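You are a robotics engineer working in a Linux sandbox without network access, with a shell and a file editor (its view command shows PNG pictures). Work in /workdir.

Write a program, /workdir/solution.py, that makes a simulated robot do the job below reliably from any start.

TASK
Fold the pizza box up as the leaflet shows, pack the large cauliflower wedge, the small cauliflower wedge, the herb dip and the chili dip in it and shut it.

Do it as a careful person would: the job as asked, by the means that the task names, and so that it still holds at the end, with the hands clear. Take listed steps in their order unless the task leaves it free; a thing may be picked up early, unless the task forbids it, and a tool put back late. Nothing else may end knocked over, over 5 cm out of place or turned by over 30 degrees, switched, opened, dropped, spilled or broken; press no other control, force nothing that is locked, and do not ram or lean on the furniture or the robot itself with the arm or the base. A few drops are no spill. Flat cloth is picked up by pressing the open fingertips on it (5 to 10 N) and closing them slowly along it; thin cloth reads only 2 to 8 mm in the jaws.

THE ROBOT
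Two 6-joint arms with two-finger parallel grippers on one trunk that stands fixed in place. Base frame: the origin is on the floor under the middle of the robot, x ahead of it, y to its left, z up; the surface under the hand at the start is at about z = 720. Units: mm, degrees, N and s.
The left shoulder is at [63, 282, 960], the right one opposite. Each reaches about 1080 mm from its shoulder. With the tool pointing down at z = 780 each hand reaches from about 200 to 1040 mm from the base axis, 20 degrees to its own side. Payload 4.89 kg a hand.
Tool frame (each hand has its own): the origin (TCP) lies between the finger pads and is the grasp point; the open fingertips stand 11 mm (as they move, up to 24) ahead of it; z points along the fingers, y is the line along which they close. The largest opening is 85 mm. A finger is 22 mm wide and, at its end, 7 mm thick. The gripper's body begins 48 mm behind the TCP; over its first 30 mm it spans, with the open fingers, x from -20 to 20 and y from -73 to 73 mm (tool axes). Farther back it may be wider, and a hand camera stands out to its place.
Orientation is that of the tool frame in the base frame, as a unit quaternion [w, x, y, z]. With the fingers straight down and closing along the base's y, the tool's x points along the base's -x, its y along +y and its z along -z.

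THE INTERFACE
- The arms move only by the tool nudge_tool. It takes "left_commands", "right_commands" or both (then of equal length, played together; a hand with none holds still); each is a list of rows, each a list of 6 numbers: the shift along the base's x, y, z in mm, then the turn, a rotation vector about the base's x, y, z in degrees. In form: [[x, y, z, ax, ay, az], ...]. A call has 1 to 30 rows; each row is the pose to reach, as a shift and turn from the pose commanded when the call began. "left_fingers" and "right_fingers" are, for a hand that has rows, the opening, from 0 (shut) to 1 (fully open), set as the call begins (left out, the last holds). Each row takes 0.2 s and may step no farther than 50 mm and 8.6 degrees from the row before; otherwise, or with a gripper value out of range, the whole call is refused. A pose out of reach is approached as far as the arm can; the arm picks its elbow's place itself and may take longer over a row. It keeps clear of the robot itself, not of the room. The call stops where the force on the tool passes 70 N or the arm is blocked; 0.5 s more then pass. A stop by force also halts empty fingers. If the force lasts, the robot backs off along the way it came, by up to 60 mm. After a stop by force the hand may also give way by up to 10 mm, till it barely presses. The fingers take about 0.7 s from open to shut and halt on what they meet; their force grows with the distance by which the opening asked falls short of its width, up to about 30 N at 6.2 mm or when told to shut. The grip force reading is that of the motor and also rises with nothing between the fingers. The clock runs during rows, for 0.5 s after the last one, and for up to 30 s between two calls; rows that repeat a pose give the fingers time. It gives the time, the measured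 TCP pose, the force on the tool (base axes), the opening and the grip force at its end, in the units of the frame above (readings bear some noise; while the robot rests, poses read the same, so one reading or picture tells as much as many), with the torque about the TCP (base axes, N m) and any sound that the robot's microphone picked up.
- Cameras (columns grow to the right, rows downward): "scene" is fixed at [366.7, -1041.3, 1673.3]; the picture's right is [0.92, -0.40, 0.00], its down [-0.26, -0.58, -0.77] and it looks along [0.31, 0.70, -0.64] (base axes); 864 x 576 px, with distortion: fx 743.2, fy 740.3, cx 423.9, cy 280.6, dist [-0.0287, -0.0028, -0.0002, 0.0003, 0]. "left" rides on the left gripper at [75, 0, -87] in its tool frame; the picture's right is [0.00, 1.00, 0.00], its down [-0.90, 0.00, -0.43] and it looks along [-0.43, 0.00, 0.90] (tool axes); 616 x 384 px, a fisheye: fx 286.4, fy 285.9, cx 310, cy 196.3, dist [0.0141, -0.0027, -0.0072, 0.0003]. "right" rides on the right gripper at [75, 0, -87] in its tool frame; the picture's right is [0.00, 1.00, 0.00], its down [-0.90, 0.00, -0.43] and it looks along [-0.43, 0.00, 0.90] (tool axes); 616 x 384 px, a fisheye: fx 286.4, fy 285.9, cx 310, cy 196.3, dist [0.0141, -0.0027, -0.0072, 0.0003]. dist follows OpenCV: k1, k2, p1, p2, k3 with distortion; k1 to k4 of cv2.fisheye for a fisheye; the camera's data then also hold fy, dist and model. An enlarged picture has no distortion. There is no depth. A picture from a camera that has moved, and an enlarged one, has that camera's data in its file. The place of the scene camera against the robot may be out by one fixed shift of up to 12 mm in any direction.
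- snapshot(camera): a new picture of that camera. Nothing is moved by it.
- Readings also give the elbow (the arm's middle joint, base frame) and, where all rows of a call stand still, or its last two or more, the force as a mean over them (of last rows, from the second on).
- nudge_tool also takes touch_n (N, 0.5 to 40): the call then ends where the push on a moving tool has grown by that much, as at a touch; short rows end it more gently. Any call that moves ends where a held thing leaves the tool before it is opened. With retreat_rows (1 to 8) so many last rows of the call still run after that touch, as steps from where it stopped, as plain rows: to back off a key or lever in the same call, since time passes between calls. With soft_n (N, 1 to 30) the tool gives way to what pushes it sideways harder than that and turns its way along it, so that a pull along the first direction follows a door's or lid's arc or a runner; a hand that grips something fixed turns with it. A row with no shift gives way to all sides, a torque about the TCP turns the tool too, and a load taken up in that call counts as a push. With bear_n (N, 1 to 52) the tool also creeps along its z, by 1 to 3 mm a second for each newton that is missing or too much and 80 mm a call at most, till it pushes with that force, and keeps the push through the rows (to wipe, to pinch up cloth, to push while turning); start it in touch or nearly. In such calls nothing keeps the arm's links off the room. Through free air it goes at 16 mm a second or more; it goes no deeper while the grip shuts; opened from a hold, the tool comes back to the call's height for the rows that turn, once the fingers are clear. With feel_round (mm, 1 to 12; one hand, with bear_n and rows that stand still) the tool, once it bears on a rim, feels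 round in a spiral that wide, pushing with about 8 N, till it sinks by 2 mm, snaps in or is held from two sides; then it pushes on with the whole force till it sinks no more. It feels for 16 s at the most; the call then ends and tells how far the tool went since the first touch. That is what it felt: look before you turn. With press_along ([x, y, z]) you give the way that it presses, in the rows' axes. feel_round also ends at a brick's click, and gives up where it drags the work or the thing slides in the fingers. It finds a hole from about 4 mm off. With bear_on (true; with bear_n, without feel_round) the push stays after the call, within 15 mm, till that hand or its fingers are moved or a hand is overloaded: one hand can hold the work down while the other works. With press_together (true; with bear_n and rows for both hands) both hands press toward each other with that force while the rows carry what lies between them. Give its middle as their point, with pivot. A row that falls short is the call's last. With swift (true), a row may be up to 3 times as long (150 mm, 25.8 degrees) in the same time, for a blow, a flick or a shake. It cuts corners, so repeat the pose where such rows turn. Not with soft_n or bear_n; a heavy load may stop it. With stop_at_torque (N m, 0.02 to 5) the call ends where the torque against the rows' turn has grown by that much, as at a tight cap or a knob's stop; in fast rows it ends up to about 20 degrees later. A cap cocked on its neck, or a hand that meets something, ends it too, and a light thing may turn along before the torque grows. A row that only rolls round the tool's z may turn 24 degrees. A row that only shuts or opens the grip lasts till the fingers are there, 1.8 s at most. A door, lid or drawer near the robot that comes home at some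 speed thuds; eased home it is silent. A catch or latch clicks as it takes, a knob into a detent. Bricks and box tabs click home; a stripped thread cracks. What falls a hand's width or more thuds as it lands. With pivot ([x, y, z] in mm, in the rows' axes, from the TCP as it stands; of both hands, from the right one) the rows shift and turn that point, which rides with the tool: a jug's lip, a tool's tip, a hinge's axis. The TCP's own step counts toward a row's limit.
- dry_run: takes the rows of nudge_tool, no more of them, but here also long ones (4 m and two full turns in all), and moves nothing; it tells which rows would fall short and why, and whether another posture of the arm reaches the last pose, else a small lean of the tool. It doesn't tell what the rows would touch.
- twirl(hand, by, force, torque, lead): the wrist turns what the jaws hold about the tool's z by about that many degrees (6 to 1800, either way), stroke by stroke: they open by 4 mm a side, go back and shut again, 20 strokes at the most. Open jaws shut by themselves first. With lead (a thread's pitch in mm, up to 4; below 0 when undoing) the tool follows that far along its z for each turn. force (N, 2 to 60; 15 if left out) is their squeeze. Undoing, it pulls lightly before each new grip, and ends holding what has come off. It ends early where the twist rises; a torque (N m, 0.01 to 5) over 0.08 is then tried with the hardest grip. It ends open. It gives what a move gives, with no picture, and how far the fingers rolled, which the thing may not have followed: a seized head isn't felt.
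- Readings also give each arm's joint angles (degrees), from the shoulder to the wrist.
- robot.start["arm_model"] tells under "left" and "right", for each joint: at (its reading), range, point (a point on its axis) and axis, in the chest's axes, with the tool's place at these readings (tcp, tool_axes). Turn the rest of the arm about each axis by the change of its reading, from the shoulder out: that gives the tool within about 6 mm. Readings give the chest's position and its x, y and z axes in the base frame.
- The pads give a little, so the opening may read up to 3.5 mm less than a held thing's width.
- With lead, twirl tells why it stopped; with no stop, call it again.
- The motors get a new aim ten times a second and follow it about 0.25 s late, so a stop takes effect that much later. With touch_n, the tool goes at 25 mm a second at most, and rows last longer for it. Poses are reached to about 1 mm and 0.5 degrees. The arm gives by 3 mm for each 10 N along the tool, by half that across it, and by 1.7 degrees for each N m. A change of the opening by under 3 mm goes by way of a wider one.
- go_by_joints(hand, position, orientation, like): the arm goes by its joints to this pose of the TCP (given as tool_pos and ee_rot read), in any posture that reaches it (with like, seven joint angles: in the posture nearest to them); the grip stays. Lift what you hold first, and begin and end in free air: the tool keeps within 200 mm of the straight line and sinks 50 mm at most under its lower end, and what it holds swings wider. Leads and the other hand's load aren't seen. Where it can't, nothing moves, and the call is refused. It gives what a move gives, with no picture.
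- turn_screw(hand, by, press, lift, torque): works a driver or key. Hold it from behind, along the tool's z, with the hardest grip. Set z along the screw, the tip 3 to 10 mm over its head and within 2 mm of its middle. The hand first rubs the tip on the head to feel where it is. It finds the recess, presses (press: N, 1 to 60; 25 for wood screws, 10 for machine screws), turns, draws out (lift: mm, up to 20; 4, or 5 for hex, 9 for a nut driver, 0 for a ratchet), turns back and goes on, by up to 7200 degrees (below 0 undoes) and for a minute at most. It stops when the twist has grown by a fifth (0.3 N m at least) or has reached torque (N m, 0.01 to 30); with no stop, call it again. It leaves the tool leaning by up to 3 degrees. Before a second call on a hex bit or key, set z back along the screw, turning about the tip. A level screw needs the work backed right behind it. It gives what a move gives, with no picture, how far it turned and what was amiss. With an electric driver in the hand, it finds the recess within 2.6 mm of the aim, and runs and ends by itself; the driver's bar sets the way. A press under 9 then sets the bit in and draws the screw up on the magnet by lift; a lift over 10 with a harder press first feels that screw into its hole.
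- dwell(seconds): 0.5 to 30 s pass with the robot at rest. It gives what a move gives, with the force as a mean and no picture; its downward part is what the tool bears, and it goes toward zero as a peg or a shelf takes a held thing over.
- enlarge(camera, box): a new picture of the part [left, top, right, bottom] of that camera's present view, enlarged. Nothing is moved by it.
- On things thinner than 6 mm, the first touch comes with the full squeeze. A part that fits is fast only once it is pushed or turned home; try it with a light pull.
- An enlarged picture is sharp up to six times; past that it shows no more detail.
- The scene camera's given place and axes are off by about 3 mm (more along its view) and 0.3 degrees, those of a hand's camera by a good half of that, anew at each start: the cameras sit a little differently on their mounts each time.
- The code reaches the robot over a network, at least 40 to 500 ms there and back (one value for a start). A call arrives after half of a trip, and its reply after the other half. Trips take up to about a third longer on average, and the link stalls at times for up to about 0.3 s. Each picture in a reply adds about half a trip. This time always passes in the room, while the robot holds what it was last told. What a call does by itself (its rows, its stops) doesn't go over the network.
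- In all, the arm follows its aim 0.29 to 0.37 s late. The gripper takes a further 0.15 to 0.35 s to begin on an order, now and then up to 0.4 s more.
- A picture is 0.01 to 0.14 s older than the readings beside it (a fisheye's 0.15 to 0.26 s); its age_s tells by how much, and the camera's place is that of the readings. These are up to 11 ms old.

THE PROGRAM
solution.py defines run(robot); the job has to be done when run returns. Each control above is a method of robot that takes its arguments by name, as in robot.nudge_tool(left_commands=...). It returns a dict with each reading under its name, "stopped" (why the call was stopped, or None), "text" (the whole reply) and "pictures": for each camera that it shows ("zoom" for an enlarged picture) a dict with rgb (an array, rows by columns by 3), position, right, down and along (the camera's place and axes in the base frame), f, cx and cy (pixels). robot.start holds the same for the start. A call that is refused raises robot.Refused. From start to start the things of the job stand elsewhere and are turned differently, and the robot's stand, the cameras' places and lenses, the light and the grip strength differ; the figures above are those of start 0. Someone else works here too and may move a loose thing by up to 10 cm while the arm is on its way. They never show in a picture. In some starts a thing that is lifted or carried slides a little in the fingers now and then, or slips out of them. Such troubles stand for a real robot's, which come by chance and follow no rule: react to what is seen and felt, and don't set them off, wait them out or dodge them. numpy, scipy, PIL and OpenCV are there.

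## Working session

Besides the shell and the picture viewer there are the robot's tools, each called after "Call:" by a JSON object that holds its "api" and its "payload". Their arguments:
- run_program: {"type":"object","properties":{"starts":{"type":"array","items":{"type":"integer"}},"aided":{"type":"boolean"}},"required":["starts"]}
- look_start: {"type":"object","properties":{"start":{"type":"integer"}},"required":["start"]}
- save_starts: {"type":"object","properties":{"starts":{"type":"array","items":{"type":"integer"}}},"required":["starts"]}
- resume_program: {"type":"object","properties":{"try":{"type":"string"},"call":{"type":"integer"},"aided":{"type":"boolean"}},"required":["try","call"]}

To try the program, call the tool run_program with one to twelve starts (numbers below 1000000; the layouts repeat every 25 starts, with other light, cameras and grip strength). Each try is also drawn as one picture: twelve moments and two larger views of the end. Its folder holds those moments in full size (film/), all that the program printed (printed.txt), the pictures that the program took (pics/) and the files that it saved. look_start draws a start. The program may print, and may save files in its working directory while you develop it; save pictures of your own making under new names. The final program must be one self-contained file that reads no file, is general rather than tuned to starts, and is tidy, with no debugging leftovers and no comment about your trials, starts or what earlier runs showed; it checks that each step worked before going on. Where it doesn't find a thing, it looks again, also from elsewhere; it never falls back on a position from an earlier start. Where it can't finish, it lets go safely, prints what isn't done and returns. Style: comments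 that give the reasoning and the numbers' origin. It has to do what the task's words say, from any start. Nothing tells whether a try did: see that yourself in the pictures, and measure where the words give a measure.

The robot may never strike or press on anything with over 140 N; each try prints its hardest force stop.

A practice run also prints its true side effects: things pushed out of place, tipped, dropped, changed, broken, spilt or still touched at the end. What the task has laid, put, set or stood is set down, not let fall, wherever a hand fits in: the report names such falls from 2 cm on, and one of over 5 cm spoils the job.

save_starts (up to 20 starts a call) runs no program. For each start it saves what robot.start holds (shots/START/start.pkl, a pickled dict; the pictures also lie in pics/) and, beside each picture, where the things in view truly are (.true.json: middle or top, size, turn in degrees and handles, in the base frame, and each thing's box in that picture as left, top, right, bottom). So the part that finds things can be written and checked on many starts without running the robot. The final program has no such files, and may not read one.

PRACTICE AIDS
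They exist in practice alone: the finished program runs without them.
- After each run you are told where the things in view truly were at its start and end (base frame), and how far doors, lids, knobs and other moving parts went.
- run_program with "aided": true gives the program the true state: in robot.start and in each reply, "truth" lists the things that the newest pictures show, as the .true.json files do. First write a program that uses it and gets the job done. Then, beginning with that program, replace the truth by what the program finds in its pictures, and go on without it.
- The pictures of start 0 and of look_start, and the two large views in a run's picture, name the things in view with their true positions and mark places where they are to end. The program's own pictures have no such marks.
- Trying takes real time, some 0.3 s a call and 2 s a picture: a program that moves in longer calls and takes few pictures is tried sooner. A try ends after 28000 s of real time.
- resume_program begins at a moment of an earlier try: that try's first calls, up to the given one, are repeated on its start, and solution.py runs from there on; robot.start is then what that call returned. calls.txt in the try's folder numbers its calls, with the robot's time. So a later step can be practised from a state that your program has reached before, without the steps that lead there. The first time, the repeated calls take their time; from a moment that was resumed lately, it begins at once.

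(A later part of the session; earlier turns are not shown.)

View /workdir/pics/v1.png

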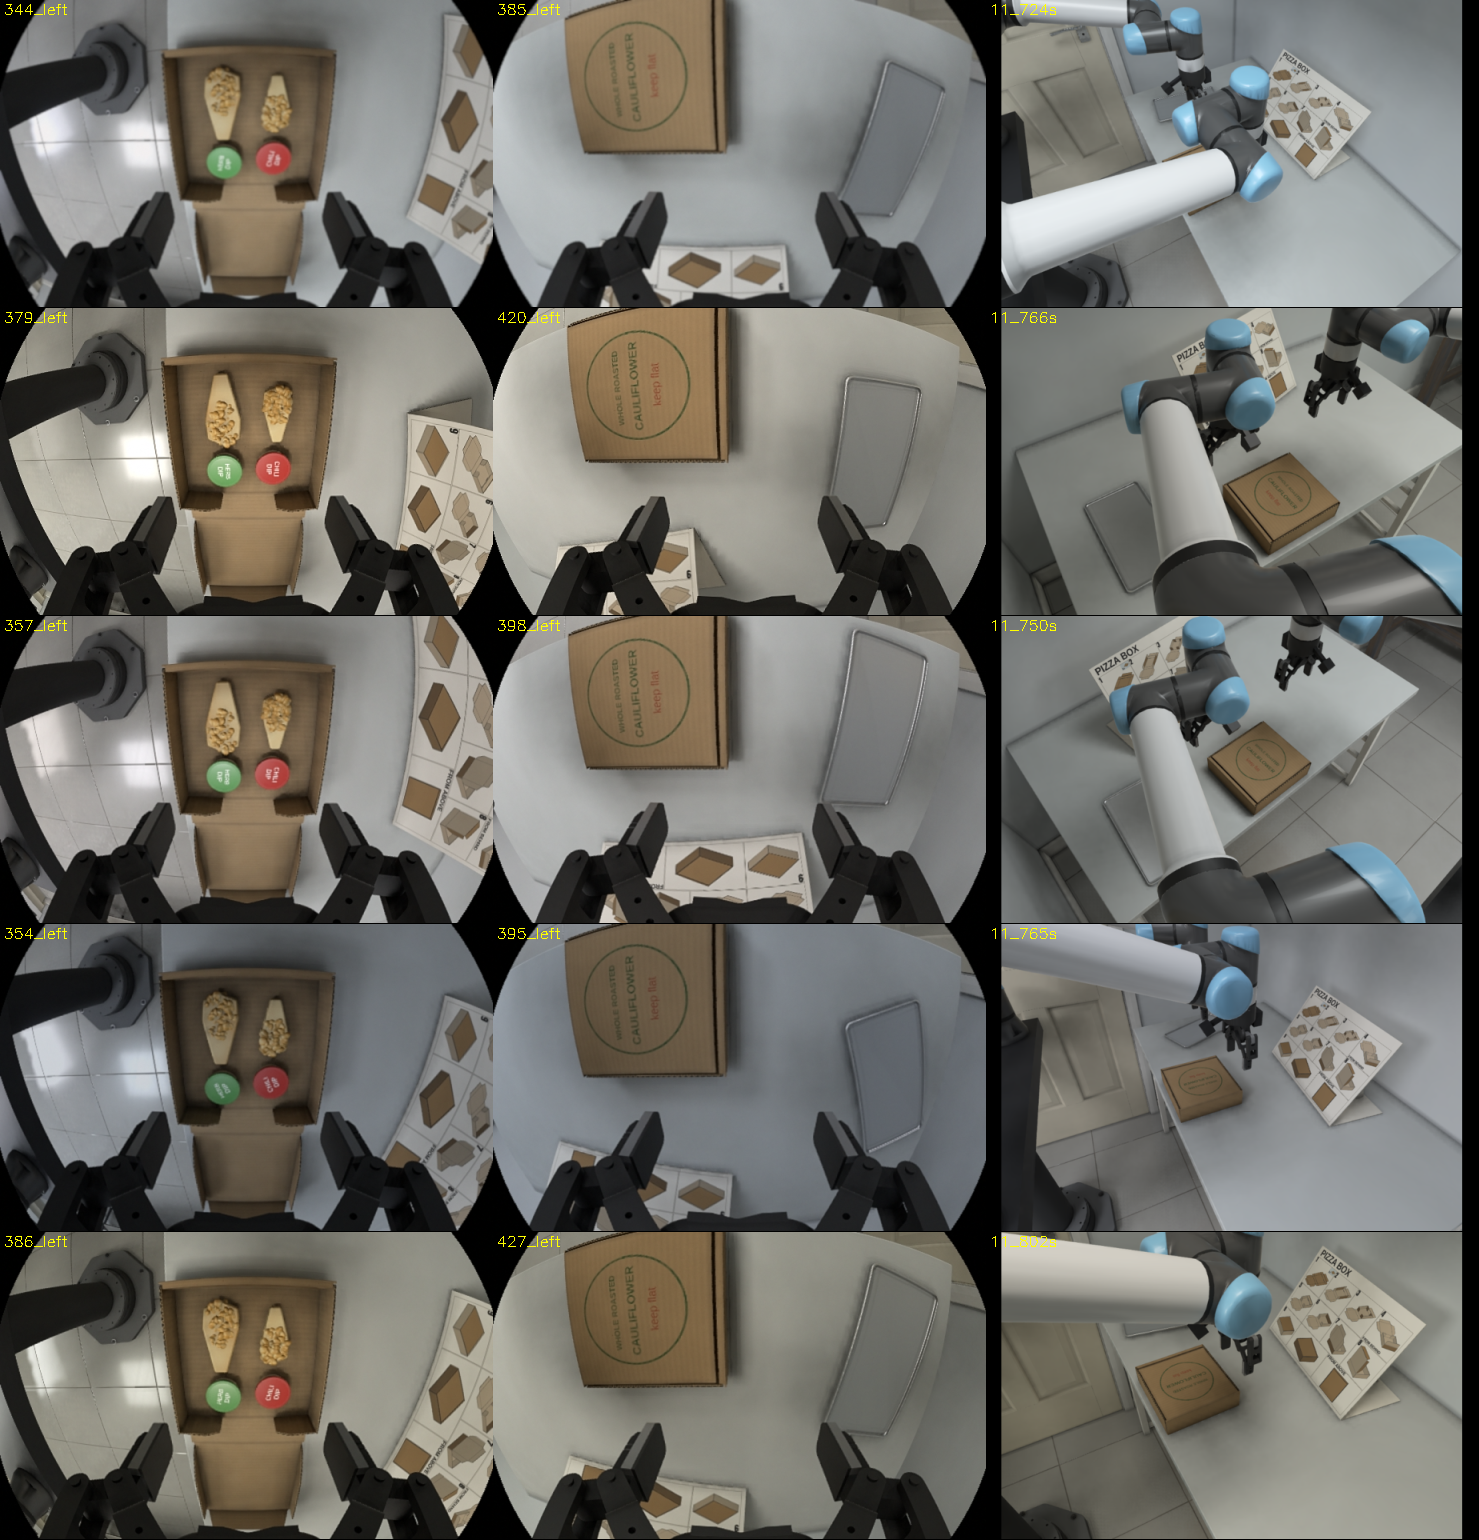

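View /workdir/runs/065_start19/film.png

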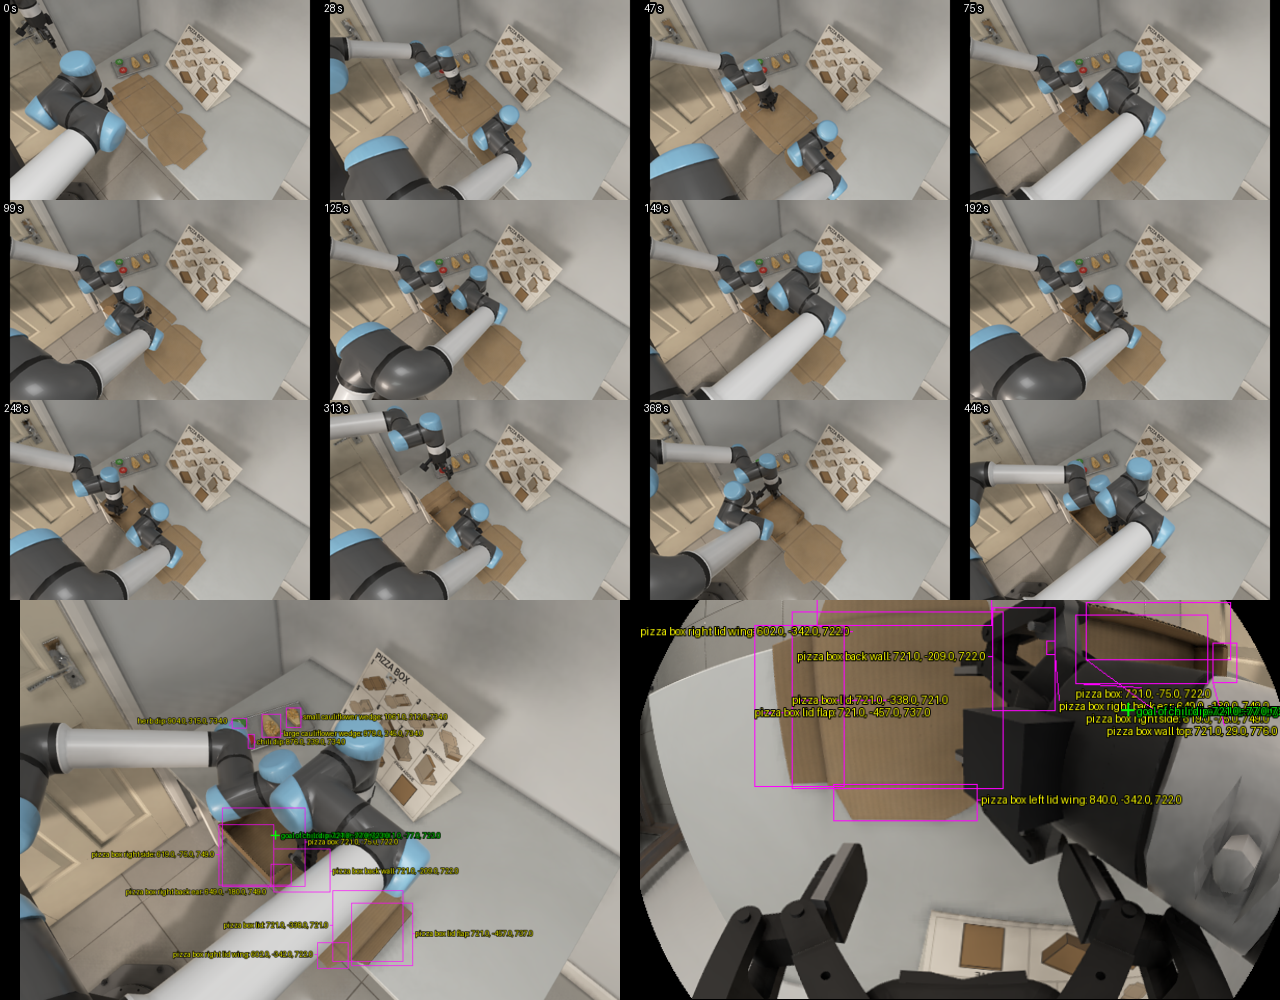

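```bash
cd /workdir && cat src/10_base.py src/30_arms.py
```

```text
"""Fold a pizza box from its flat blank, pack two wedges and two dips in it and shut it.

The hand cameras find the box by the outline of a jointed model of the blank, and the things by
colour and shape.  One hand presses the box down while the other folds it in the leaflet's order.

The box frame, in which the folds are planned, lies on the table under the middle of the base
panel: u runs across the blank, away from the robot, v along it toward the front wall (the robot's
left) and z up.  Lengths are in mm, angles in degrees, forces in N.
"""
from functools import partial

import cv2
import numpy as np
from scipy.optimize import least_squares
from scipy.spatial.transform import Rotation

TABLE = 720.0   # height of the table top, from the robot's description
CARD = 3.0      # thickness of the card; its creases turn about its middle
LEFT, RIGHT = 'left', 'right'


class Trouble(Exception):
    """A step did not work, and trying it again did not help."""


def vec(*x):
    return np.array(x, float)


def sin(a):
    return np.sin(np.radians(a))


def cos(a):
    return np.cos(np.radians(a))


def polar(r, a):
    return r * vec(cos(a), sin(a))


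def heading(d):
    return float(np.degrees(np.arctan2(d[1], d[0])))


def rot(x, y, z):
    """Rotation matrix of a rotation vector in degrees."""
    return Rotation.from_rotvec(np.radians([x, y, z])).as_matrix()


def turn_between(a, b):
    """Rotation vector, in degrees, that takes orientation a to b."""
    return np.degrees(Rotation.from_matrix(b @ a.T).as_rotvec())


norm = np.linalg.norm


# ------------------------------------------------------------------------- the arms

DOWN = np.diag([-1.0, 1.0, -1.0])   # tool axes with the fingers down, closing along y
OPEN = 85.0
GIVE = 0.52   # mm by which a pressing hand's aim lies below it, per newton, as measured
# Turned so, a hand closes along u and its camera stands out away from the other hand.
ACROSS = {LEFT: -90, RIGHT: 90}


def tip(gap):
    """The point between the fingertips, in tool axes.  The fingers swing on 57 mm links, so their
    tips stand from 11 mm (open) to 24 mm (shut) ahead of the TCP, as the description says."""
    return vec(0, 0, 23.9 - 57 * (1 - np.sqrt(1 - (gap / 114 - 0.113) ** 2)))


def pad(yaw, gap, toward, out=0.0):
    """The tip of the finger that lies toward a level direction, on its pad or `out` behind it."""
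    side = np.sign((rot(0, 0, yaw) @ DOWN)[:2, 1] @ toward)
    return tip(gap) + vec(0, side * (gap / 2 + out), 0)


def raised(pose, height):
    return pose[0] + (0, 0, height), pose[1]


def between(a, b, share):
    return a[0] + share * (b[0] - a[0]), rot(*share * turn_between(a[1], b[1])) @ a[1]


def apart(a, b):
    """Distance of two poses; a degree counts as 3 mm."""
    return norm(a[0] - b[0]) + 3 * norm(turn_between(a[1], b[1]))


def nearest(path, pose):
    """The pose on a path that lies nearest to the given one."""
    def foot(a, b):
        way = b[0] - a[0]
        return between(a, b, np.clip((pose[0] - a[0]) @ way / (way @ way + 1e-9), 0, 1))

    return min(map(foot, path, path[1:]), key=lambda p: apart(p, pose))


class Arms:
    """Moves the hands through poses, each a pair (position, axes) in the base frame."""

    def __init__(self, robot):
        self.robot, self.reading = robot, robot.start
        self.aim = {hand: self.pose(hand) for hand in (LEFT, RIGHT)}
        self.carrying = False   # whether a thing that leaves the fingers is a loss
        self.jolted = False     # whether a move has been stopped by force
        self.clicks = 0         # clicks heard so far; only the tabs of the front wall make them

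    def pose(self, hand):
        w, x, y, z = self.reading[hand + '_ee_rot']
        return vec(*self.reading[hand + '_tool_pos']), Rotation.from_quat([x, y, z, w]).as_matrix()

    def gap(self, hand):
        return self.reading[hand + '_finger_gap']

    def force(self, hand):
        return vec(*self.reading[hand + '_contact_force'])

    def note(self, reading):
        self.reading = reading
        self.clicks += str(reading.get('heard')).count('click')

    def wait(self, seconds):
        self.note(self.robot.dwell(seconds=seconds))

    def picture(self, hand):
        return View(hand, self.robot.snapshot(camera=hand)['pictures'][hand])

    def rows(self, paths, step, turn, rest):
        """Cut the hands' paths into equally many rows of at most step mm and turn degrees."""
        length = max(len(path) for path in paths.values())
        paths = {h: [self.aim[h], *p, *p[-1:] * (length - len(p))] for h, p in paths.items()}
        rows = {hand: [] for hand in paths}
        for i in range(length):
            legs = {hand: path[i:i + 2] for hand, path in paths.items()}
            n = max(max(norm(b[0] - a[0]) / step, norm(turn_between(a[1], b[1])) / turn)
                    for a, b in legs.values())
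            n = max(1, int(np.ceil(n - 1e-6)))
            for hand, (a, b) in legs.items():
                rows[hand] += [between(a, b, k / n) for k in range(1, n + 1)]
        return {hand: r + r[-1:] * rest for hand, r in rows.items()}

    def move(self, paths, gap=None, step=45, turn=8, rest=0, slack=12, **options):
        """Take the hands along their paths, then rest for some rows.  True if a touch ended it.

        gap is the opening in mm.  step and turn stay under a row's limits of 50 mm and 8.6 degrees.
        slack: how far from its path's end a hand may stay that has come to the end of its reach."""
        rows = self.rows(paths, step, turn, rest)
        total, first, restarts = len(next(iter(rows.values()))), 0, 0
        while first < total:
            call, last, before = dict(options), min(first + 30, total), dict(self.aim)
            for hand in rows:
                origin, axes = before[hand]
                call[hand + '_commands'] = [np.r_[p - origin, turn_between(axes, a)].tolist()
                                            for p, a in rows[hand][first:last]]
                if gap is not None and first == 0:
                    call[hand + '_fingers'] = float(gap / OPEN)
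            try:
                self.note(self.robot.nudge_tool(**call))
            except self.robot.Refused as refusal:
                raise Trouble(f'a move was refused ({refusal})')
            stopped = self.reading['stopped']
            for hand in rows:
                # After a stop the robot goes on from where the hand really is.
                self.aim[hand] = self.pose(hand) if stopped else rows[hand][last - 1]
            if not stopped and 'out of reach' in self.reading['text']:
                self.aim.update({hand: self.pose(hand) for hand in rows})
                if any(apart(r[-1], self.aim[hand]) > slack for hand, r in rows.items()):
                    raise Trouble('a pose is out of reach')
                return False
            if not stopped:
                first = last
            elif 'as much as was asked' in stopped:
                # After a touch it goes on from the nearest point of the path.
                for hand in rows:
                    path = [before[hand], *rows[hand][first:last]]
                    self.aim[hand] = nearest(path, self.pose(hand))
                return True
            elif 'left the tool' in stopped and not self.carrying and restarts < 3:
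                # Card that springs off an empty hand counts as a lost thing: go on from there.
                restarts += 1
                first = min(range(first, last),
                            key=lambda i: sum(apart(r[i], self.aim[h]) for h, r in rows.items()))
            else:
                self.aim, self.jolted = {hand: self.pose(hand) for hand in self.aim}, True
                raise Trouble(stopped)
        for hand in rows:
            # The robot takes its rows from its own aim, which stops and presses shift a little.  A
            # free hand shows that aim but for the joints' play of 2 mm, so readings are averaged.
            if norm(self.force(hand)) < 2:
                far = norm(self.pose(hand)[0] - self.aim[hand][0]) > 5
                self.aim[hand] = between(self.aim[hand], self.pose(hand), 1 if far else 0.25)
        return False

    def go(self, hand, *path, **options):
        return self.move({hand: list(path)}, **options)

    def grip(self, hand, gap, rest=4):
        """Set the opening where the hand stands; the fingers need about a second."""
        self.go(hand, self.aim[hand], gap=gap, rest=rest)
        return self.gap(hand)

    def bear(self, hand, force):
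        """Press down with a force that stays on while the other hand works."""
        self.go(hand, self.aim[hand], rest=5, bear_n=force, bear_on=True, press_along=[0, 0, -1])
        self.aim[hand] = self.level(hand, -GIVE * force)

    def level(self, hand, height):
        """The hand's aim, shifted to a height above where the hand really is."""
        return raised(self.aim[hand], self.pose(hand)[0][2] + height - self.aim[hand][0][2])

    def unload(self, hand):
        """Ease a press off, till the fingers are 8 mm above the card."""
        self.go(hand, self.level(hand, 8), step=6, rest=2)
```

```bash
cd /workdir && cat src/40_job.py
```

```text
# ------------------------------------------------------------------------- the job

# The last rows of a descent, as heights above its end: at full speed the arm would overshoot.
SLOWING = 36, 20, 9, 3, 0
# A crease keeps this share of the angle at which it was held for some 6 s, so a wall that is to
# stand is first folded to about 150 degrees.
KEPT = 0.6
FRONT = vec(106.5, CARD / 2)   # (v, z) of the crease at the front wall's foot


def lid_point(back, lid, along, out=0.0):
    """(v, z) of a point `along` the lid from its crease and `out` from its middle plane."""
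    crease = vec(106.5, CARD / 2) + polar(55, back)   # the back wall's foot and its height
    return (crease + polar(along, back + lid) + polar(out, back + lid - 90)) * (-1, 1)


class Bench:
    """The box on the table: where it is, how it is folded, and how to see, hold and shift it."""

    def __init__(self, robot):
        self.arms, self.eyes = Arms(robot), Eyes()
        self.go = self.arms.go
        self.place = vec(700, 0, 0)   # until the blank is found, look straight ahead
        self.folds = {}               # angle of each crease, as last seen
        self.loose = set()            # the creases that no other panel keeps at their angle
        self.edge = None              # x of the table's front edge
        self.work = None              # where the box is to lie while it is folded
        self.holding = None           # (hand, v) of the hand that presses the box down

    # ---- box frame

    def axes(self):
        return rot(0, 0, self.place[2])

    def to_base(self, point):
        return vec(*self.place[:2], TABLE) + self.axes() @ vec(*point)

    def to_box(self, point):
        return (point - vec(*self.place[:2], TABLE)) @ self.axes()

    def at(self, point, yaw, lean=(0, 0), tool=(0, 0, 0)):
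        """The pose that has the tool's point `tool` at a point of the box frame, with the hand
        turned by yaw and its body leaning toward (u, v) by those angles."""
        axes = self.axes() @ rot(-lean[1], lean[0], 0) @ rot(0, 0, yaw) @ DOWN
        return self.to_base(point) - axes @ vec(*tool), axes

    def leaning_in(self, point, lean=(0, 0)):
        """The lean, grown toward the left shoulder as far as that hand needs to reach (u, v).

        By arm_model the arm pivots at (60, 420), and its wrist runs 134 mm to the side and up to
        916 mm out, of which 16 are kept in hand.  A degree of lean shifts the wrist by 4.5 mm."""
        away = self.to_base((*point + 4.5 * vec(*lean), 0))[:2] - (60, 420)
        short = np.sqrt(away @ away - 134 ** 2) - 900
        return lean - polar(max(0, short) / 4.5, heading(away) - self.place[2])

    def where(self, hand, tool):
        position, axes = self.arms.pose(hand)
        return self.to_box(position + axes @ tool)

    def force(self, hand):
        return self.arms.force(hand) @ self.axes()

    def shifted(self, hand, *by):
        position, axes = self.arms.aim[hand]
        return position + self.axes() @ vec(*by), axes

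    # ---- plain moves

    def lifted(self, hand, height):
        return raised(self.arms.aim[hand], max(0, TABLE + height - self.arms.aim[hand][0][2]))

    def over(self, hand, pose, gap, height=110):
        """Up, across above the walls and down."""
        if self.arms.aim[hand][0][2] < TABLE + height - 1:
            self.go(hand, self.lifted(hand, height))
        above = max(0, TABLE + height - pose[0][2])
        self.go(hand, *[raised(pose, h) for h in (above, above, *SLOWING) if h <= above],
                gap=gap, rest=1)

    def feel(self, hand, by, force):
        """Creep along `by` till the hand touches something; tells whether it did."""
        return self.go(hand, self.shifted(hand, *by), step=3, touch_n=force)

    def rise(self, hands):
        """Lift the hands straight up; a pressing hand lets the card go gently first."""
        if self.holding and self.holding[0] in hands:
            self.arms.unload(self.holding[0])
            self.holding = None
        low = [hand for hand in hands if self.arms.aim[hand][0][2] < TABLE + self.top() + 50]
        if low:
            self.arms.move({hand: [self.lifted(hand, self.top() + 60)] for hand in low})

    def top(self):
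        """Height of the box's highest point, and at least that of its walls."""
        return max(60, *((RIMS[name][0] @ turn[2]).max() + shift[2] - TABLE
                         for name, (turn, shift) in placed(self.place, self.folds).items()))

    # ---- looking

    def viewpoint(self, hand, v=None, yaw=0, aside=(0, 0, 0)):
        """A pose that has the hand's camera 320 mm over the box's middle line, in easy reach."""
        if v is None:
            # Each hand keeps to its own half, and 135 mm from the other one.
            v = 130 if hand == LEFT else -160
            if hand == RIGHT and self.holding:
                v = min(v, self.holding[1] - 135)
        u = min(55 * cos(yaw), 765 - self.place[0])
        return self.at(vec(u, v, max(235, self.top() + 110)) + aside, yaw)

    def locate(self, views, measure=None):
        """Fit the box to the pictures; measure names creases and the angles each may have."""
        measure, free = measure or {}, [name for name in PANELS if name in self.loose]

        def fit(start):
            place, folds, tally = self.eyes.fit(views, start, self.folds, free)
            if measure:
                for name, angles in measure.items():
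                    folds[name] = self.eyes.angle(views, place, folds, name, angles)
                place, folds, tally = self.eyes.fit(views, place, folds, free, reaches=FINE)
            return *tally, place, folds

        # The box may have been moved, so a search of the whole table competes with its last place.
        guesses = self.place, self.eyes.search(views, self.folds, self.place)
        good, seen, place, folds = max(map(fit, guesses), key=lambda result: result[0])
        # The outline has some 300 points to a picture; the other arm may hide a third of them.
        if good < 80 or good < 0.5 * seen:
            return False
        # A crease that was not looked for may be seen badly from here, so its angle is not kept.
        self.place = place
        self.folds.update({name: folds[name] for name in measure})
        return True

    def look(self, *hands, measure=None, v=None, yaws=None):
        """Find the box with these hands' cameras, from other places too if need be."""
        v, yaws = v or {}, yaws or {}
        self.rise(hands)
        for aside in ((0, 0, 0), (-30, 0, 70), (-110, 0, 110)):
            self.arms.move({h: [self.viewpoint(h, v.get(h), yaws.get(h, 0), aside)] for h in hands},
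                           gap=OPEN, rest=2, slack=150)
            views = [self.arms.picture(hand) for hand in hands]
            if self.locate(views, measure):
                return views
        raise Trouble('the box is not to be seen in the shape it should have')

    # ---- shifting and holding

    def find_edge(self):
        """Feel for the table's front edge with a fingertip, 270 mm to the left of the base's
        middle, where the blank has ended.  If the finger meets the top, it starts farther out."""
        for x in self.place[0] - vec(270, 360):
            pose = vec(x, self.place[1] + 270, TABLE + 15) - DOWN @ tip(0), DOWN
            self.over(LEFT, pose, 0)
            # 8 mm down the finger meets the table top's edge and nothing mounted under it.
            if self.go(LEFT, raised(pose, -23), step=4, touch_n=3):
                continue
            if not self.go(LEFT, (pose[0] + (260, 0, -23), DOWN), step=10, touch_n=3):
                break
            self.edge = self.arms.pose(LEFT)[0][0] + 11   # half the finger's width
            self.go(LEFT, self.shifted(LEFT, -15, 0, 0))
            return
        raise Trouble("the table's edge was not felt")

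    def astray(self, slack):
        """Whether the base or the lid is more than slack off its working place in x, or twice
        that in y."""
        off = [self.to_base((0, v, 0))[:2] - self.work[:2] - (0, v) for v in (0, -275)]
        return bool((np.abs(off) > (slack, 2 * slack)).any())

    def slide(self):
        """Drag the box to its working place with one hand on the base and one on the lid."""
        # The fingers are shut: open ones curl and dig in when dragged along their closing line.
        spots = {LEFT: (45, 20), RIGHT: (-250, -10)}
        poses = {hand: self.at((0, v, 14), ACROSS[hand], (0, lean), tip(0))
                 for hand, (v, lean) in spots.items()}
        self.rise(poses)
        self.arms.move({hand: [raised(pose, height) for height in (80, 80, *SLOWING)]
                        for hand, pose in poses.items()}, gap=0, rest=1)
        for hand in poses:
            if not self.feel(hand, (0, 0, -20), 3):
                raise Trouble('no card under the fingers')
        # 7 mm deeper each hand presses with about 11 N: the pads grip, and the card still glides.
        self.arms.move({hand: [self.shifted(hand, 0, 0, -7)] for hand in poses}, rest=2)
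        turn, paths = rot(0, 0, self.work[2] - self.place[2]), {}
        for hand, (position, axes) in self.arms.aim.items():
            way = vec(*self.work[:2], 0) + turn @ (position - (*self.place[:2], 0)) - position
            # The card lags by the arm's give of 4 mm and by about a tenth of the way.
            paths[hand] = [(position + way * (1.08 + 4 / max(4, norm(way))), turn @ axes)]
        self.arms.move(paths, step=12, turn=3, rest=2)
        self.place = self.work.copy()
        self.arms.move({hand: [self.shifted(hand, 0, 0, 20)] for hand in poses}, step=10)

    def settle(self, slack):
        """Slide the box till it lies right.  On a rough table the fingers slip on it, and then
        12 mm will do, which the near panels' overhang and the arms' reach still allow."""
        for _ in range(6):
            if not self.astray(slack):
                return
            self.slide()
            self.look(LEFT, RIGHT, v={LEFT: 130, RIGHT: -290}, yaws=ACROSS)
        if self.astray(12):
            raise Trouble('the box does not slide to its working place')

    def hold(self, hand, v, z=CARD, force=40, slack=12):
        """Press the box down on its middle line, leaning away from the other hand.  A box that
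        has strayed by more than slack is slid back first.

        40 N give friction enough against the other hand's pushes of up to 14 N."""
        other = RIGHT if hand == LEFT else LEFT
        for _ in range(3):
            if self.holding == (hand, v):
                return
            self.rise((LEFT, RIGHT))
            self.settle(slack)
            aside = min(-160, v - 135) if other == RIGHT else None
            self.go(other, self.viewpoint(other, aside), gap=OPEN)
            aimed = self.to_base((0, v, z))
            lean = self.leaning_in(vec(0, v), (0, 25)) if hand == LEFT else (0, -25)
            # From the walls' height down it goes by feel, in case the box has been moved meanwhile.
            self.over(hand, self.at((0, v, 70), ACROSS[hand], lean, tip(55)), 55)
            if self.feel(hand, (0, 0, -80), 3) and abs(self.where(hand, tip(55))[2] - z) < 10:
                self.arms.bear(hand, force)
                self.holding = hand, v
            self.look(other)
            if norm(self.to_base((0, v, z)) - aimed) > 8:
                self.rise((hand,))
        if self.holding != (hand, v):
            raise Trouble('the box could not be held down')


class Folder(Bench):
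    """Steps 1 to 8 of the leaflet.  The fingers' paths are arcs round the creases in PANELS."""

    def set_out(self):
        """Lay the blank square, with its near side and wing out over the table's edge, where a
        finger gets under them, and with its far side in reach."""
        start = self.arms.robot.start['pictures']
        if self.work is not None or not self.locate([View(h, start[h]) for h in (RIGHT, LEFT)]):
            self.look(LEFT, RIGHT)
        if self.work is None:
            self.find_edge()
            # At x = 700 both hands reach the far ears; from 80 to 110 mm behind the edge the base
            # lies firm and the wing overhangs by 35 mm or more.  In y the blank backs off from
            # the pan, so that a finger fits before the inner wall.
            self.work = vec(np.clip(700, self.edge + 80, self.edge + 110),
                            np.clip(self.place[1] - 30, -135, -75), 0)
            self.look(RIGHT)
        self.settle(5)
        # A camera's error on its mount turns with the hand and the blank does not, so pictures
        # with the hands turned two ways tell the one from the other.
        views = self.look(LEFT, RIGHT, v={LEFT: 130, RIGHT: -290}, yaws=ACROSS)
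        before = self.place
        views += self.look(LEFT, RIGHT)
        if norm(self.place - before) > 12:
            raise Trouble('the blank was moved')
        self.place, _, _ = self.eyes.fit(views, self.place, {}, cameras=(LEFT, RIGHT), reaches=FINE)

    def lift_edge(self, hand, pose, way, edge, length, push):
        """Peel a flat panel off the table: press a pad on its edge and swing it up by friction.

        pose(a, z) has the pad at a along `way`; the edge lies at a = edge, `length` from its
        crease, and is pushed with `push` newtons."""
        for _ in range(3):
            self.over(hand, pose(edge + 7, 10), OPEN)
            self.feel(hand, (0, 0, -18), 2)
            self.go(hand, self.shifted(hand, *-7 * way, -1))
            for _ in range(12):
                self.go(hand, self.shifted(hand, *-1.5 * way, 0), rest=2)
                if self.force(hand)[:2] @ way > push:
                    break
            else:
                raise Trouble('no edge was felt where the panel should end')
            # The arc is quick and spirals in a little, else the edge creeps off the pad.
            lead = ((self.arms.aim[hand][0] - pose(0, 0)[0]) @ self.axes())[:2] @ way
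            arc = [pose(lead - length * (1 - cos(t)) - 0.75 * t / 8, length * sin(t) - 1)
                   for t in range(8, 41, 8)]
            # A box that skids jolts the holding hand, so after a jolt the arc is taken slower.
            step, self.arms.jolted = 3 if self.arms.jolted else 9, False
            self.go(hand, *arc, step=step, rest=6)
            # A panel that has come along still pushes on the pad.
            if norm(self.force(hand)) > 4:
                return
            self.go(hand, pose(edge + 10, 40))
        raise Trouble('a panel slips off the finger')

    def bend(self, name, last, seconds=6):
        """Fold a side, a wing or the flap to `last` degrees with the right hand's outer pad."""
        kind = name if name == 'flap' else name[0]
        # Where along the crease the finger works, the panel's width, how far from the crease the
        # fingertip rides over it, and the push on its edge that lifts it.
        along, width, ride, push = {'side': (-55, 54.8, 43, 12), 'wing': (-275, 47, 34, 12),
                                    'flap': (0, 46, 33.5, 8)}[kind]
        crease, way = vec(*PANELS[name][1]) + (0, along), vec(*PANELS[name][2])
        yaw = 0 if kind == 'flap' else 90
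        tool = pad(yaw, OPEN, way)

        def pose(a, z, lean=3):
            return self.at((*crease + a * way, z), yaw, lean * way, tool)

        def riding(t):
            a, z = polar(ride, t) + polar(CARD / 2, t - 90)
            return pose(a, z + CARD / 2)

        # On the way up the fingertip stays 12 mm below the panel's edge, so it cannot slip off.
        if way[0] < 0:
            # A near panel overhangs the table, so the finger starts below it.
            self.over(RIGHT, pose(width + 8, -12, 15), OPEN)
            path = [pose(width * cos(t) - 6.6 + t / 25, width * sin(t) - 12,
                         15 * min(1, (90 - t) / 40)) for t in range(0, 65, 8)]
        else:
            flat = self.folds.get(name, 0) < 15
            if flat:
                # Lifted to 40 degrees it falls back to 20, which lets the finger below its edge.
                self.lift_edge(RIGHT, pose, way, width, width, push)
                self.go(RIGHT, pose(width + 4, width * sin(40)), pose(width + 7, 15),
                        pose(width + 6, 2), step=20)
            else:
                self.over(RIGHT, pose(width + 7, 6), OPEN)
            path = [pose(width * cos(t) - 3, max(2 if flat else 5, width * sin(t) - 12))
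                    for t in range(16, 65, 8)]
        self.go(RIGHT, *path, *map(riding, np.linspace(min(80, last), last, 6)), turn=8.5, rest=1)
        # The arm gives under the crease's push; the fingertip's true place tells the true angle.
        aim = last
        for _ in range(3):
            q = self.where(RIGHT, tool)
            a, z = (q[:2] - crease) @ way, q[2] - CARD / 2
            angle = heading((a, z)) + np.degrees(CARD / 2 / np.hypot(a, z))
            if angle > last - 1.5 or norm(self.force(RIGHT)) > 25:
                break
            aim += 1.4 * (last - angle)
            self.go(RIGHT, riding(aim), rest=1)
        self.arms.wait(seconds)
        rest = KEPT * last
        a, z = width * cos(rest), ride * sin(rest)
        self.go(RIGHT, *map(riding, np.linspace(last, rest + 5, 3)[1:]), pose(a + 18, z + 4),
                pose(a + 22, 90), step=25)
        self.folds[name] = rest
        self.loose.add(name)

    def crease(self, name, last, least, most):
        """Bend a panel till it stays at `least` degrees or more, going up to `most` for it."""
        for _ in range(3):
            if self.folds.get(name, 0) >= least:
                return
            self.bend(name, last)
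            self.look(RIGHT, measure={name: range(0, 121, 6)})
            if self.folds[name] > least - 15:
                last = min(most, last + (least + 3 - self.folds[name]) / KEPT)
        if self.folds[name] < least - 3:
            raise Trouble(f'a panel stays at {self.folds[name]:.0f} degrees')

    def sides(self):
        """Step 2.  Under 80 degrees a side would hold its ear in the inner wall's way."""
        self.hold(LEFT, 45)
        for s in (-1, 1):
            for e in (-1, 1):
                # The flat walls bend the ears outward as the side comes down on them.
                if ('ear', s, e) not in self.loose:
                    self.folds['ear', s, e] = -14
                    self.loose.add(('ear', s, e))
            self.crease(('side', s), 149, 84, 155)

    def ear(self, hand, s, e):
        """Swing an ear in with the flat of the shut fingers, which turn along with it."""
        # Leaning along the card, toward the hand's own side, leaves the contact as it is and
        # saves the left arm 30 mm of reach at the far front corner.
        def pose(t, off=1.5):
            """The fingers 38 mm out along the 60 mm ear, `off` behind it, when it is at t."""
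            along, behind = vec(-s * sin(t), e * cos(t)), vec(s * cos(t), e * sin(t))
            point = vec(s * 102.1, e * 103.3) + 38 * along + off * behind
            # A small lean away keeps the fingers' wide upper part off the ear.
            lean = (7.5 - 1.5 * cos(t)) * behind + 18 * np.clip((75 - t) / 45, 0, 1) * along
            # The wrist's roll ends at about 175 degrees.
            return self.at((*point, 12), np.clip(ACROSS[hand] + s * e * (t - 90), -162, 162), lean,
                           tip(0) - (11, 0, 0))

        def outside(u, z):
            return self.at((s * u, e * 70, z), ACROSS[hand], (0, e * 18),
                           pad(ACROSS[hand], 0, (-s, 0), 7))

        self.over(hand, pose(0, 30), 0)
        caught = self.go(hand, *map(pose, np.linspace(0, 148, 11)), touch_n=10)
        if not caught:
            self.arms.wait(6)
            self.go(hand, *map(pose, (128, 108, 88)))
        # The ear's push leaves the side a few degrees open; a nudge from outside rights it.
        self.go(hand, self.shifted(hand, 0, 0, 70), outside(130, 80), outside(130, 43),
                outside(104, 43), outside(104, 43), outside(122, 45), outside(124, 85), step=30)
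        self.folds['ear', s, e] = 87
        self.loose.discard(('ear', s, e))
        return not caught

    def ears(self):
        """Step 3: the right hand folds the back ears and the left hand the front ones."""
        for hand, e, holder in ((RIGHT, -1, (LEFT, 45)), (LEFT, 1, (RIGHT, -40))):
            for _ in range(3):
                out = [s for s in (-1, 1) if self.folds['ear', s, e] < 60]
                if not out:
                    break
                self.hold(*holder)
                caught = [s for s in out if not self.ear(hand, s, e)]
                # An ear shows in the outline up to about 50 degrees; beyond, the finger's free
                # passage to 148 degrees tells that it is in.
                self.look(hand, measure={('ear', s, e): (87, 40, 15, -15) for s in out})
                for s in caught:
                    self.folds['ear', s, e] = min(55, self.folds['ear', s, e])
            else:
                raise Trouble('an ear stays out')

    def front_up(self):
        """Step 4: peel the inner wall up, get a finger under it and raise the front wall by it.

        The three walls reach 115 mm from the foot, and less as their creases give."""
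        way = vec(0, 1)

        def pose(v, z, lean=3):
            return self.at((0, v, z), 0, (0, lean), pad(0, OPEN, way))

        if self.folds.get('inner', 0) < 5:
            self.lift_edge(LEFT, pose, way, 221.5, 55, 6)
            self.go(LEFT, pose(226, 35), step=20)
            self.folds['inner'] = 20
        else:
            self.over(LEFT, pose(240, 35), OPEN)
        self.go(LEFT, pose(232, 20, 35), pose(228, 6, 35), pose(213, 6, 35), step=20)
        # Pushed square to the card, the front wall's crease yields before the two above it.
        arc = (106, 8), (105.5, 16), (105, 24), (104, 35), (102, 50), (100, 65), (98, 80), (96, 95)
        self.go(LEFT, *[pose(*FRONT + polar(*point), 35) for point in arc], step=15)
        self.go(LEFT, pose(130, 92, 35), pose(175, 82, 35), pose(235, 75, 40), pose(265, 75, 40),
                step=25)
        self.folds.update(front=40, top=7, inner=8)
        self.loose |= {'front', 'inner'}
        self.look(LEFT, measure={'front': range(0, 91, 6)})
        if self.folds['front'] < 25:
            raise Trouble('the front wall did not come up')

    def front_over(self):
        """Steps 5 and 6: the left hand's outer finger backs the front wall while its inner finger
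        rolls the inner wall over and down; then the jaws pinch the two walls together."""
        def jaws(v, z, gap, lean):
            """The outer finger's pad at (v, z); u = 68 leaves room for the right hand."""
            return self.at((68, *vec(v, z) + polar(gap / 2, 180 - lean)), 0, (0, lean), tip(gap))

        def inner(v, z, lean):
            return jaws(*vec(v, z) + polar(54, -lean), 54, lean)

        # The inner finger gets under the sloping walls and pushes them upright.
        self.go(LEFT, inner(215, 150, 30), inner(215, 115, 40), inner(220, 90, 40),
                inner(215, 66, 42), inner(190, 58, 46), gap=54, step=25)
        self.go(LEFT, *[inner(*FRONT + polar(95, t), lean) for t, lean in (
            (45, 50), (55, 53), (70, 59), (85, 62), (97, 62))], jaws(109.5, 41, 54, 60), step=12)
        # The hand rights itself about the outer fingertip, then sinks and closes by stages.
        self.folds.update({'front': 90, 'top': 90, 'inner': 90, ('side', -1): 90, ('side', 1): 90})
        self.go(LEFT, jaws(109.5, 40, 54, 41), jaws(109.5, 36, 54, 25), jaws(109.5, 24, 54, 15),
                turn=4, step=8)
        for z, gap, lean in ((22, 42, 11), (16, 31, 5), (13, 20, 0), (13, 12, 0)):
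            self.go(LEFT, jaws(108.7, z, gap, lean), turn=5, step=8)
            self.arms.grip(LEFT, gap, rest=3)
        self.go(LEFT, jaws(108, 13, 9.4, 0), gap=0, rest=5)
        # Two walls with the ears between them are 9.5 mm thick.  Tabs that scrape on the base
        # creep the last bit under the full grip, which can take half a minute.
        for _ in range(30):
            if self.arms.gap(LEFT) < 10:
                break
            self.arms.wait(3)
        if not 7.3 < self.arms.gap(LEFT) < 10.5:
            raise Trouble(f'the folded front wall is {self.arms.gap(LEFT):.0f} mm thick')
        # A lighter pinch lets the inner wall glide down into its slots.
        self.arms.grip(LEFT, 7)

    def front_lock(self):
        """Press the wall's top till both tabs click into the slots in the base."""
        def pose(u, v, z):
            return self.at((u, v, z), 0, (-15, -10), tip(0))

        self.holding = None
        self.arms.unload(RIGHT)
        self.go(RIGHT, self.at((-30, -40, 80), 90, (0, -25), tip(0)), pose(-70, 0, 90),
                pose(-60, 101.5, 85), pose(-60, 101.5, 70), gap=0)
        if not self.feel(RIGHT, (0, 0, -15), 4):
            raise Trouble("the front wall's top was not felt")
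        # No harder than it takes, and no harder than bear_n allows.
        for force in (22, 32, 42, 50, 50, 50):
            self.arms.bear(RIGHT, force)
            if self.arms.clicks:
                break
        # With the pinch off, the same push squares the wall up.
        self.arms.grip(LEFT, 30, rest=5)
        self.arms.bear(RIGHT, 36)
        self.arms.wait(4)
        self.arms.unload(RIGHT)

    def front(self):
        """Steps 4 to 6.  The wall counts as locked if it clicked and stands when it is let go."""
        if 'front' in self.loose:
            # Let go before it was locked, the wall may have sprung back by any amount.
            self.look(LEFT, RIGHT, measure={'front': range(0, 91, 6)})
        self.hold(RIGHT, -40)
        if self.folds.get('front', 0) < 25:
            self.front_up()
        self.front_over()
        self.front_lock()
        self.loose.clear()
        self.look(LEFT, RIGHT, measure={'front': (90, 75, 60, 45)})
        if not self.arms.clicks or self.folds['front'] < 90:
            self.loose.add('front')
            raise Trouble('the front wall did not lock')

    def by_flap(self, back, lid, flap, out=27):
        """The right hand's pose when it pinches the flap's middle, `out` from its crease."""
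        v, z = lid_point(back, lid, 203) + polar(out, 180 - back - lid - flap)
        return self.at((0, v, z), 0, (0, back + lid + flap - 90), tip(0))

    def pinch_flap(self):
        """Take the raised flap by its edge.  Pushed from the table, the lid would only curl."""
        angles = [self.folds.get(name, 0) for name in ('back', 'lid', 'flap')]
        self.over(RIGHT, self.by_flap(*angles, 62), 26)
        self.go(RIGHT, self.by_flap(*angles), step=12, rest=1)
        self.arms.grip(RIGHT, 0)
        self.carry_lid()

    def carry_lid(self, *states, **options):
        """Carry the pinched flap through (back wall, lid, flap) angles and check the pinch."""
        if states:
            self.go(RIGHT, *[self.by_flap(*state) for state in states], **options)
        if not CARD - 1.5 < self.arms.gap(RIGHT) < CARD + 2:
            raise Trouble('the flap is not in the fingers')

    def drop_flap(self, back, lid, flap):
        """Open the pinch where the lid rests by itself, and draw the fingers off the flap."""
        self.arms.grip(RIGHT, 40)
        self.go(RIGHT, self.by_flap(back, lid, flap, 85), step=15)
        self.folds.update(back=back, lid=lid, flap=flap)

    def back_up(self):
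        """Step 7: raise the back wall.  It is laid down again, because the wings can only be
        creased hard enough, and the box be packed, with the lid on the table."""
        if self.folds.get('flap', 0) < 30:
            # The flap is raised just enough to be a handle, with the lid kept from rising too.
            self.hold(LEFT, -196)
            self.bend('flap', 72, seconds=2)
            self.look(RIGHT, measure={'flap': range(0, 91, 6)}, v={RIGHT: -320})
            if self.folds['flap'] < 30:
                raise Trouble('the flap did not come up')
        self.hold(LEFT, 45)
        self.pinch_flap()
        # The three creases share the bend; these are about the shares they take.
        way = [(0, 0, 45), (3, 6, 42), (10, 13, 38), (20, 17, 34), (35, 20, 30), (50, 20, 28),
               (65, 20, 26), (78, 20, 25), (91, 20, 25)]
        self.carry_lid(*way[1:], rest=3)
        self.carry_lid(*way[-2::-1], step=35, rest=2)
        self.drop_flap(0, 0, 43)

    def lid_parts(self):
        """Step 8.  The wings must lean in a little to pass the side walls.  The flap must not
        stay square: its spring against the inner wall is what keeps the box shut."""
        self.hold(LEFT, -196)
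        for s in (-1, 1):
            self.crease(('wing', s), 160, 91, 166)
        self.crease('flap', 106, 55, 116)
```

```bash
cd /workdir && cat dev/build.py; cat dev/lg.sh; cat dev/ed.py; ls dev
```

```text
"""build.py final | dev [LAST] | res RUN STEP [LAST]   (dev/hook.py, if it exists, defines HOOK)"""
import sys,glob,json,os
src=''.join(open(f).read() for f in sorted(glob.glob('/workdir/src/*.py')))
mode=sys.argv[1]
if mode!='final':
    state,first,call=None,0,0; rest=sys.argv[2:]
    if mode=='res':
        run=glob.glob(f'/workdir/runs/{sys.argv[2]}' + ('' if '_' in sys.argv[2] else '_*'))[0]; first=int(sys.argv[3]); rest=sys.argv[4:]
        f=glob.glob(run+'/**/log.txt',recursive=True)[0]
        l=[l for l in open(f) if l.startswith(f'STEP {first} ')][0].split(' ',4); call=int(l[3]); state=json.loads(l[4]); print(os.path.basename(run),'call',call)
    hook=open('/workdir/dev/hook.py').read() if os.path.exists('/workdir/dev/hook.py') else 'def HOOK(job, spy): pass\n'
    src+=f'\nSTATE={state!r}\nFIRST={first}\nLAST={int(rest[0]) if rest else 99}\nCALL0={call}\n'+open('/workdir/dev/spy.py').read()+hook
open('/workdir/solution.py','w').write(src); compile(src,'s','exec')
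#!/bin/bash
# lg.sh RUN [pattern]  : compact log
f=$(ls -d /workdir/runs/$1_*${START:-}/log.txt 2>/dev/null)
for x in $f; do echo "== $x"; sed -e 's/^\(STEP [0-9]* call [0-9]*\).*/\1/' -e 's/stopped in row/STOP/' -e 's/the held thing left the tool.*/lost/' $x | grep -v 'picture<' | grep -E "${2:-.}" | cut -c1-${W:-170}; done
def edit(p, pairs):
    s=open('/workdir/src/'+p).read()
    for a,b in pairs:
        assert s.count(a)==1,(p,a,s.count(a))
        s=s.replace(a,b)
    open('/workdir/src/'+p,'w').write(s)
build.py
cam.py
e1.py
e2.py
ed.py
final_v1.py
lay.py
lay2.py
lg.sh
lib.py
lifts.py
mk.sh
mos.py
off.py
reach.py
sheet.py
slips.py
spots.py
spy.py
steps.py
tab.py
tc.py
tcol.py
ti.py
ts.py
ts2.py
tv.py
verify.sh
```

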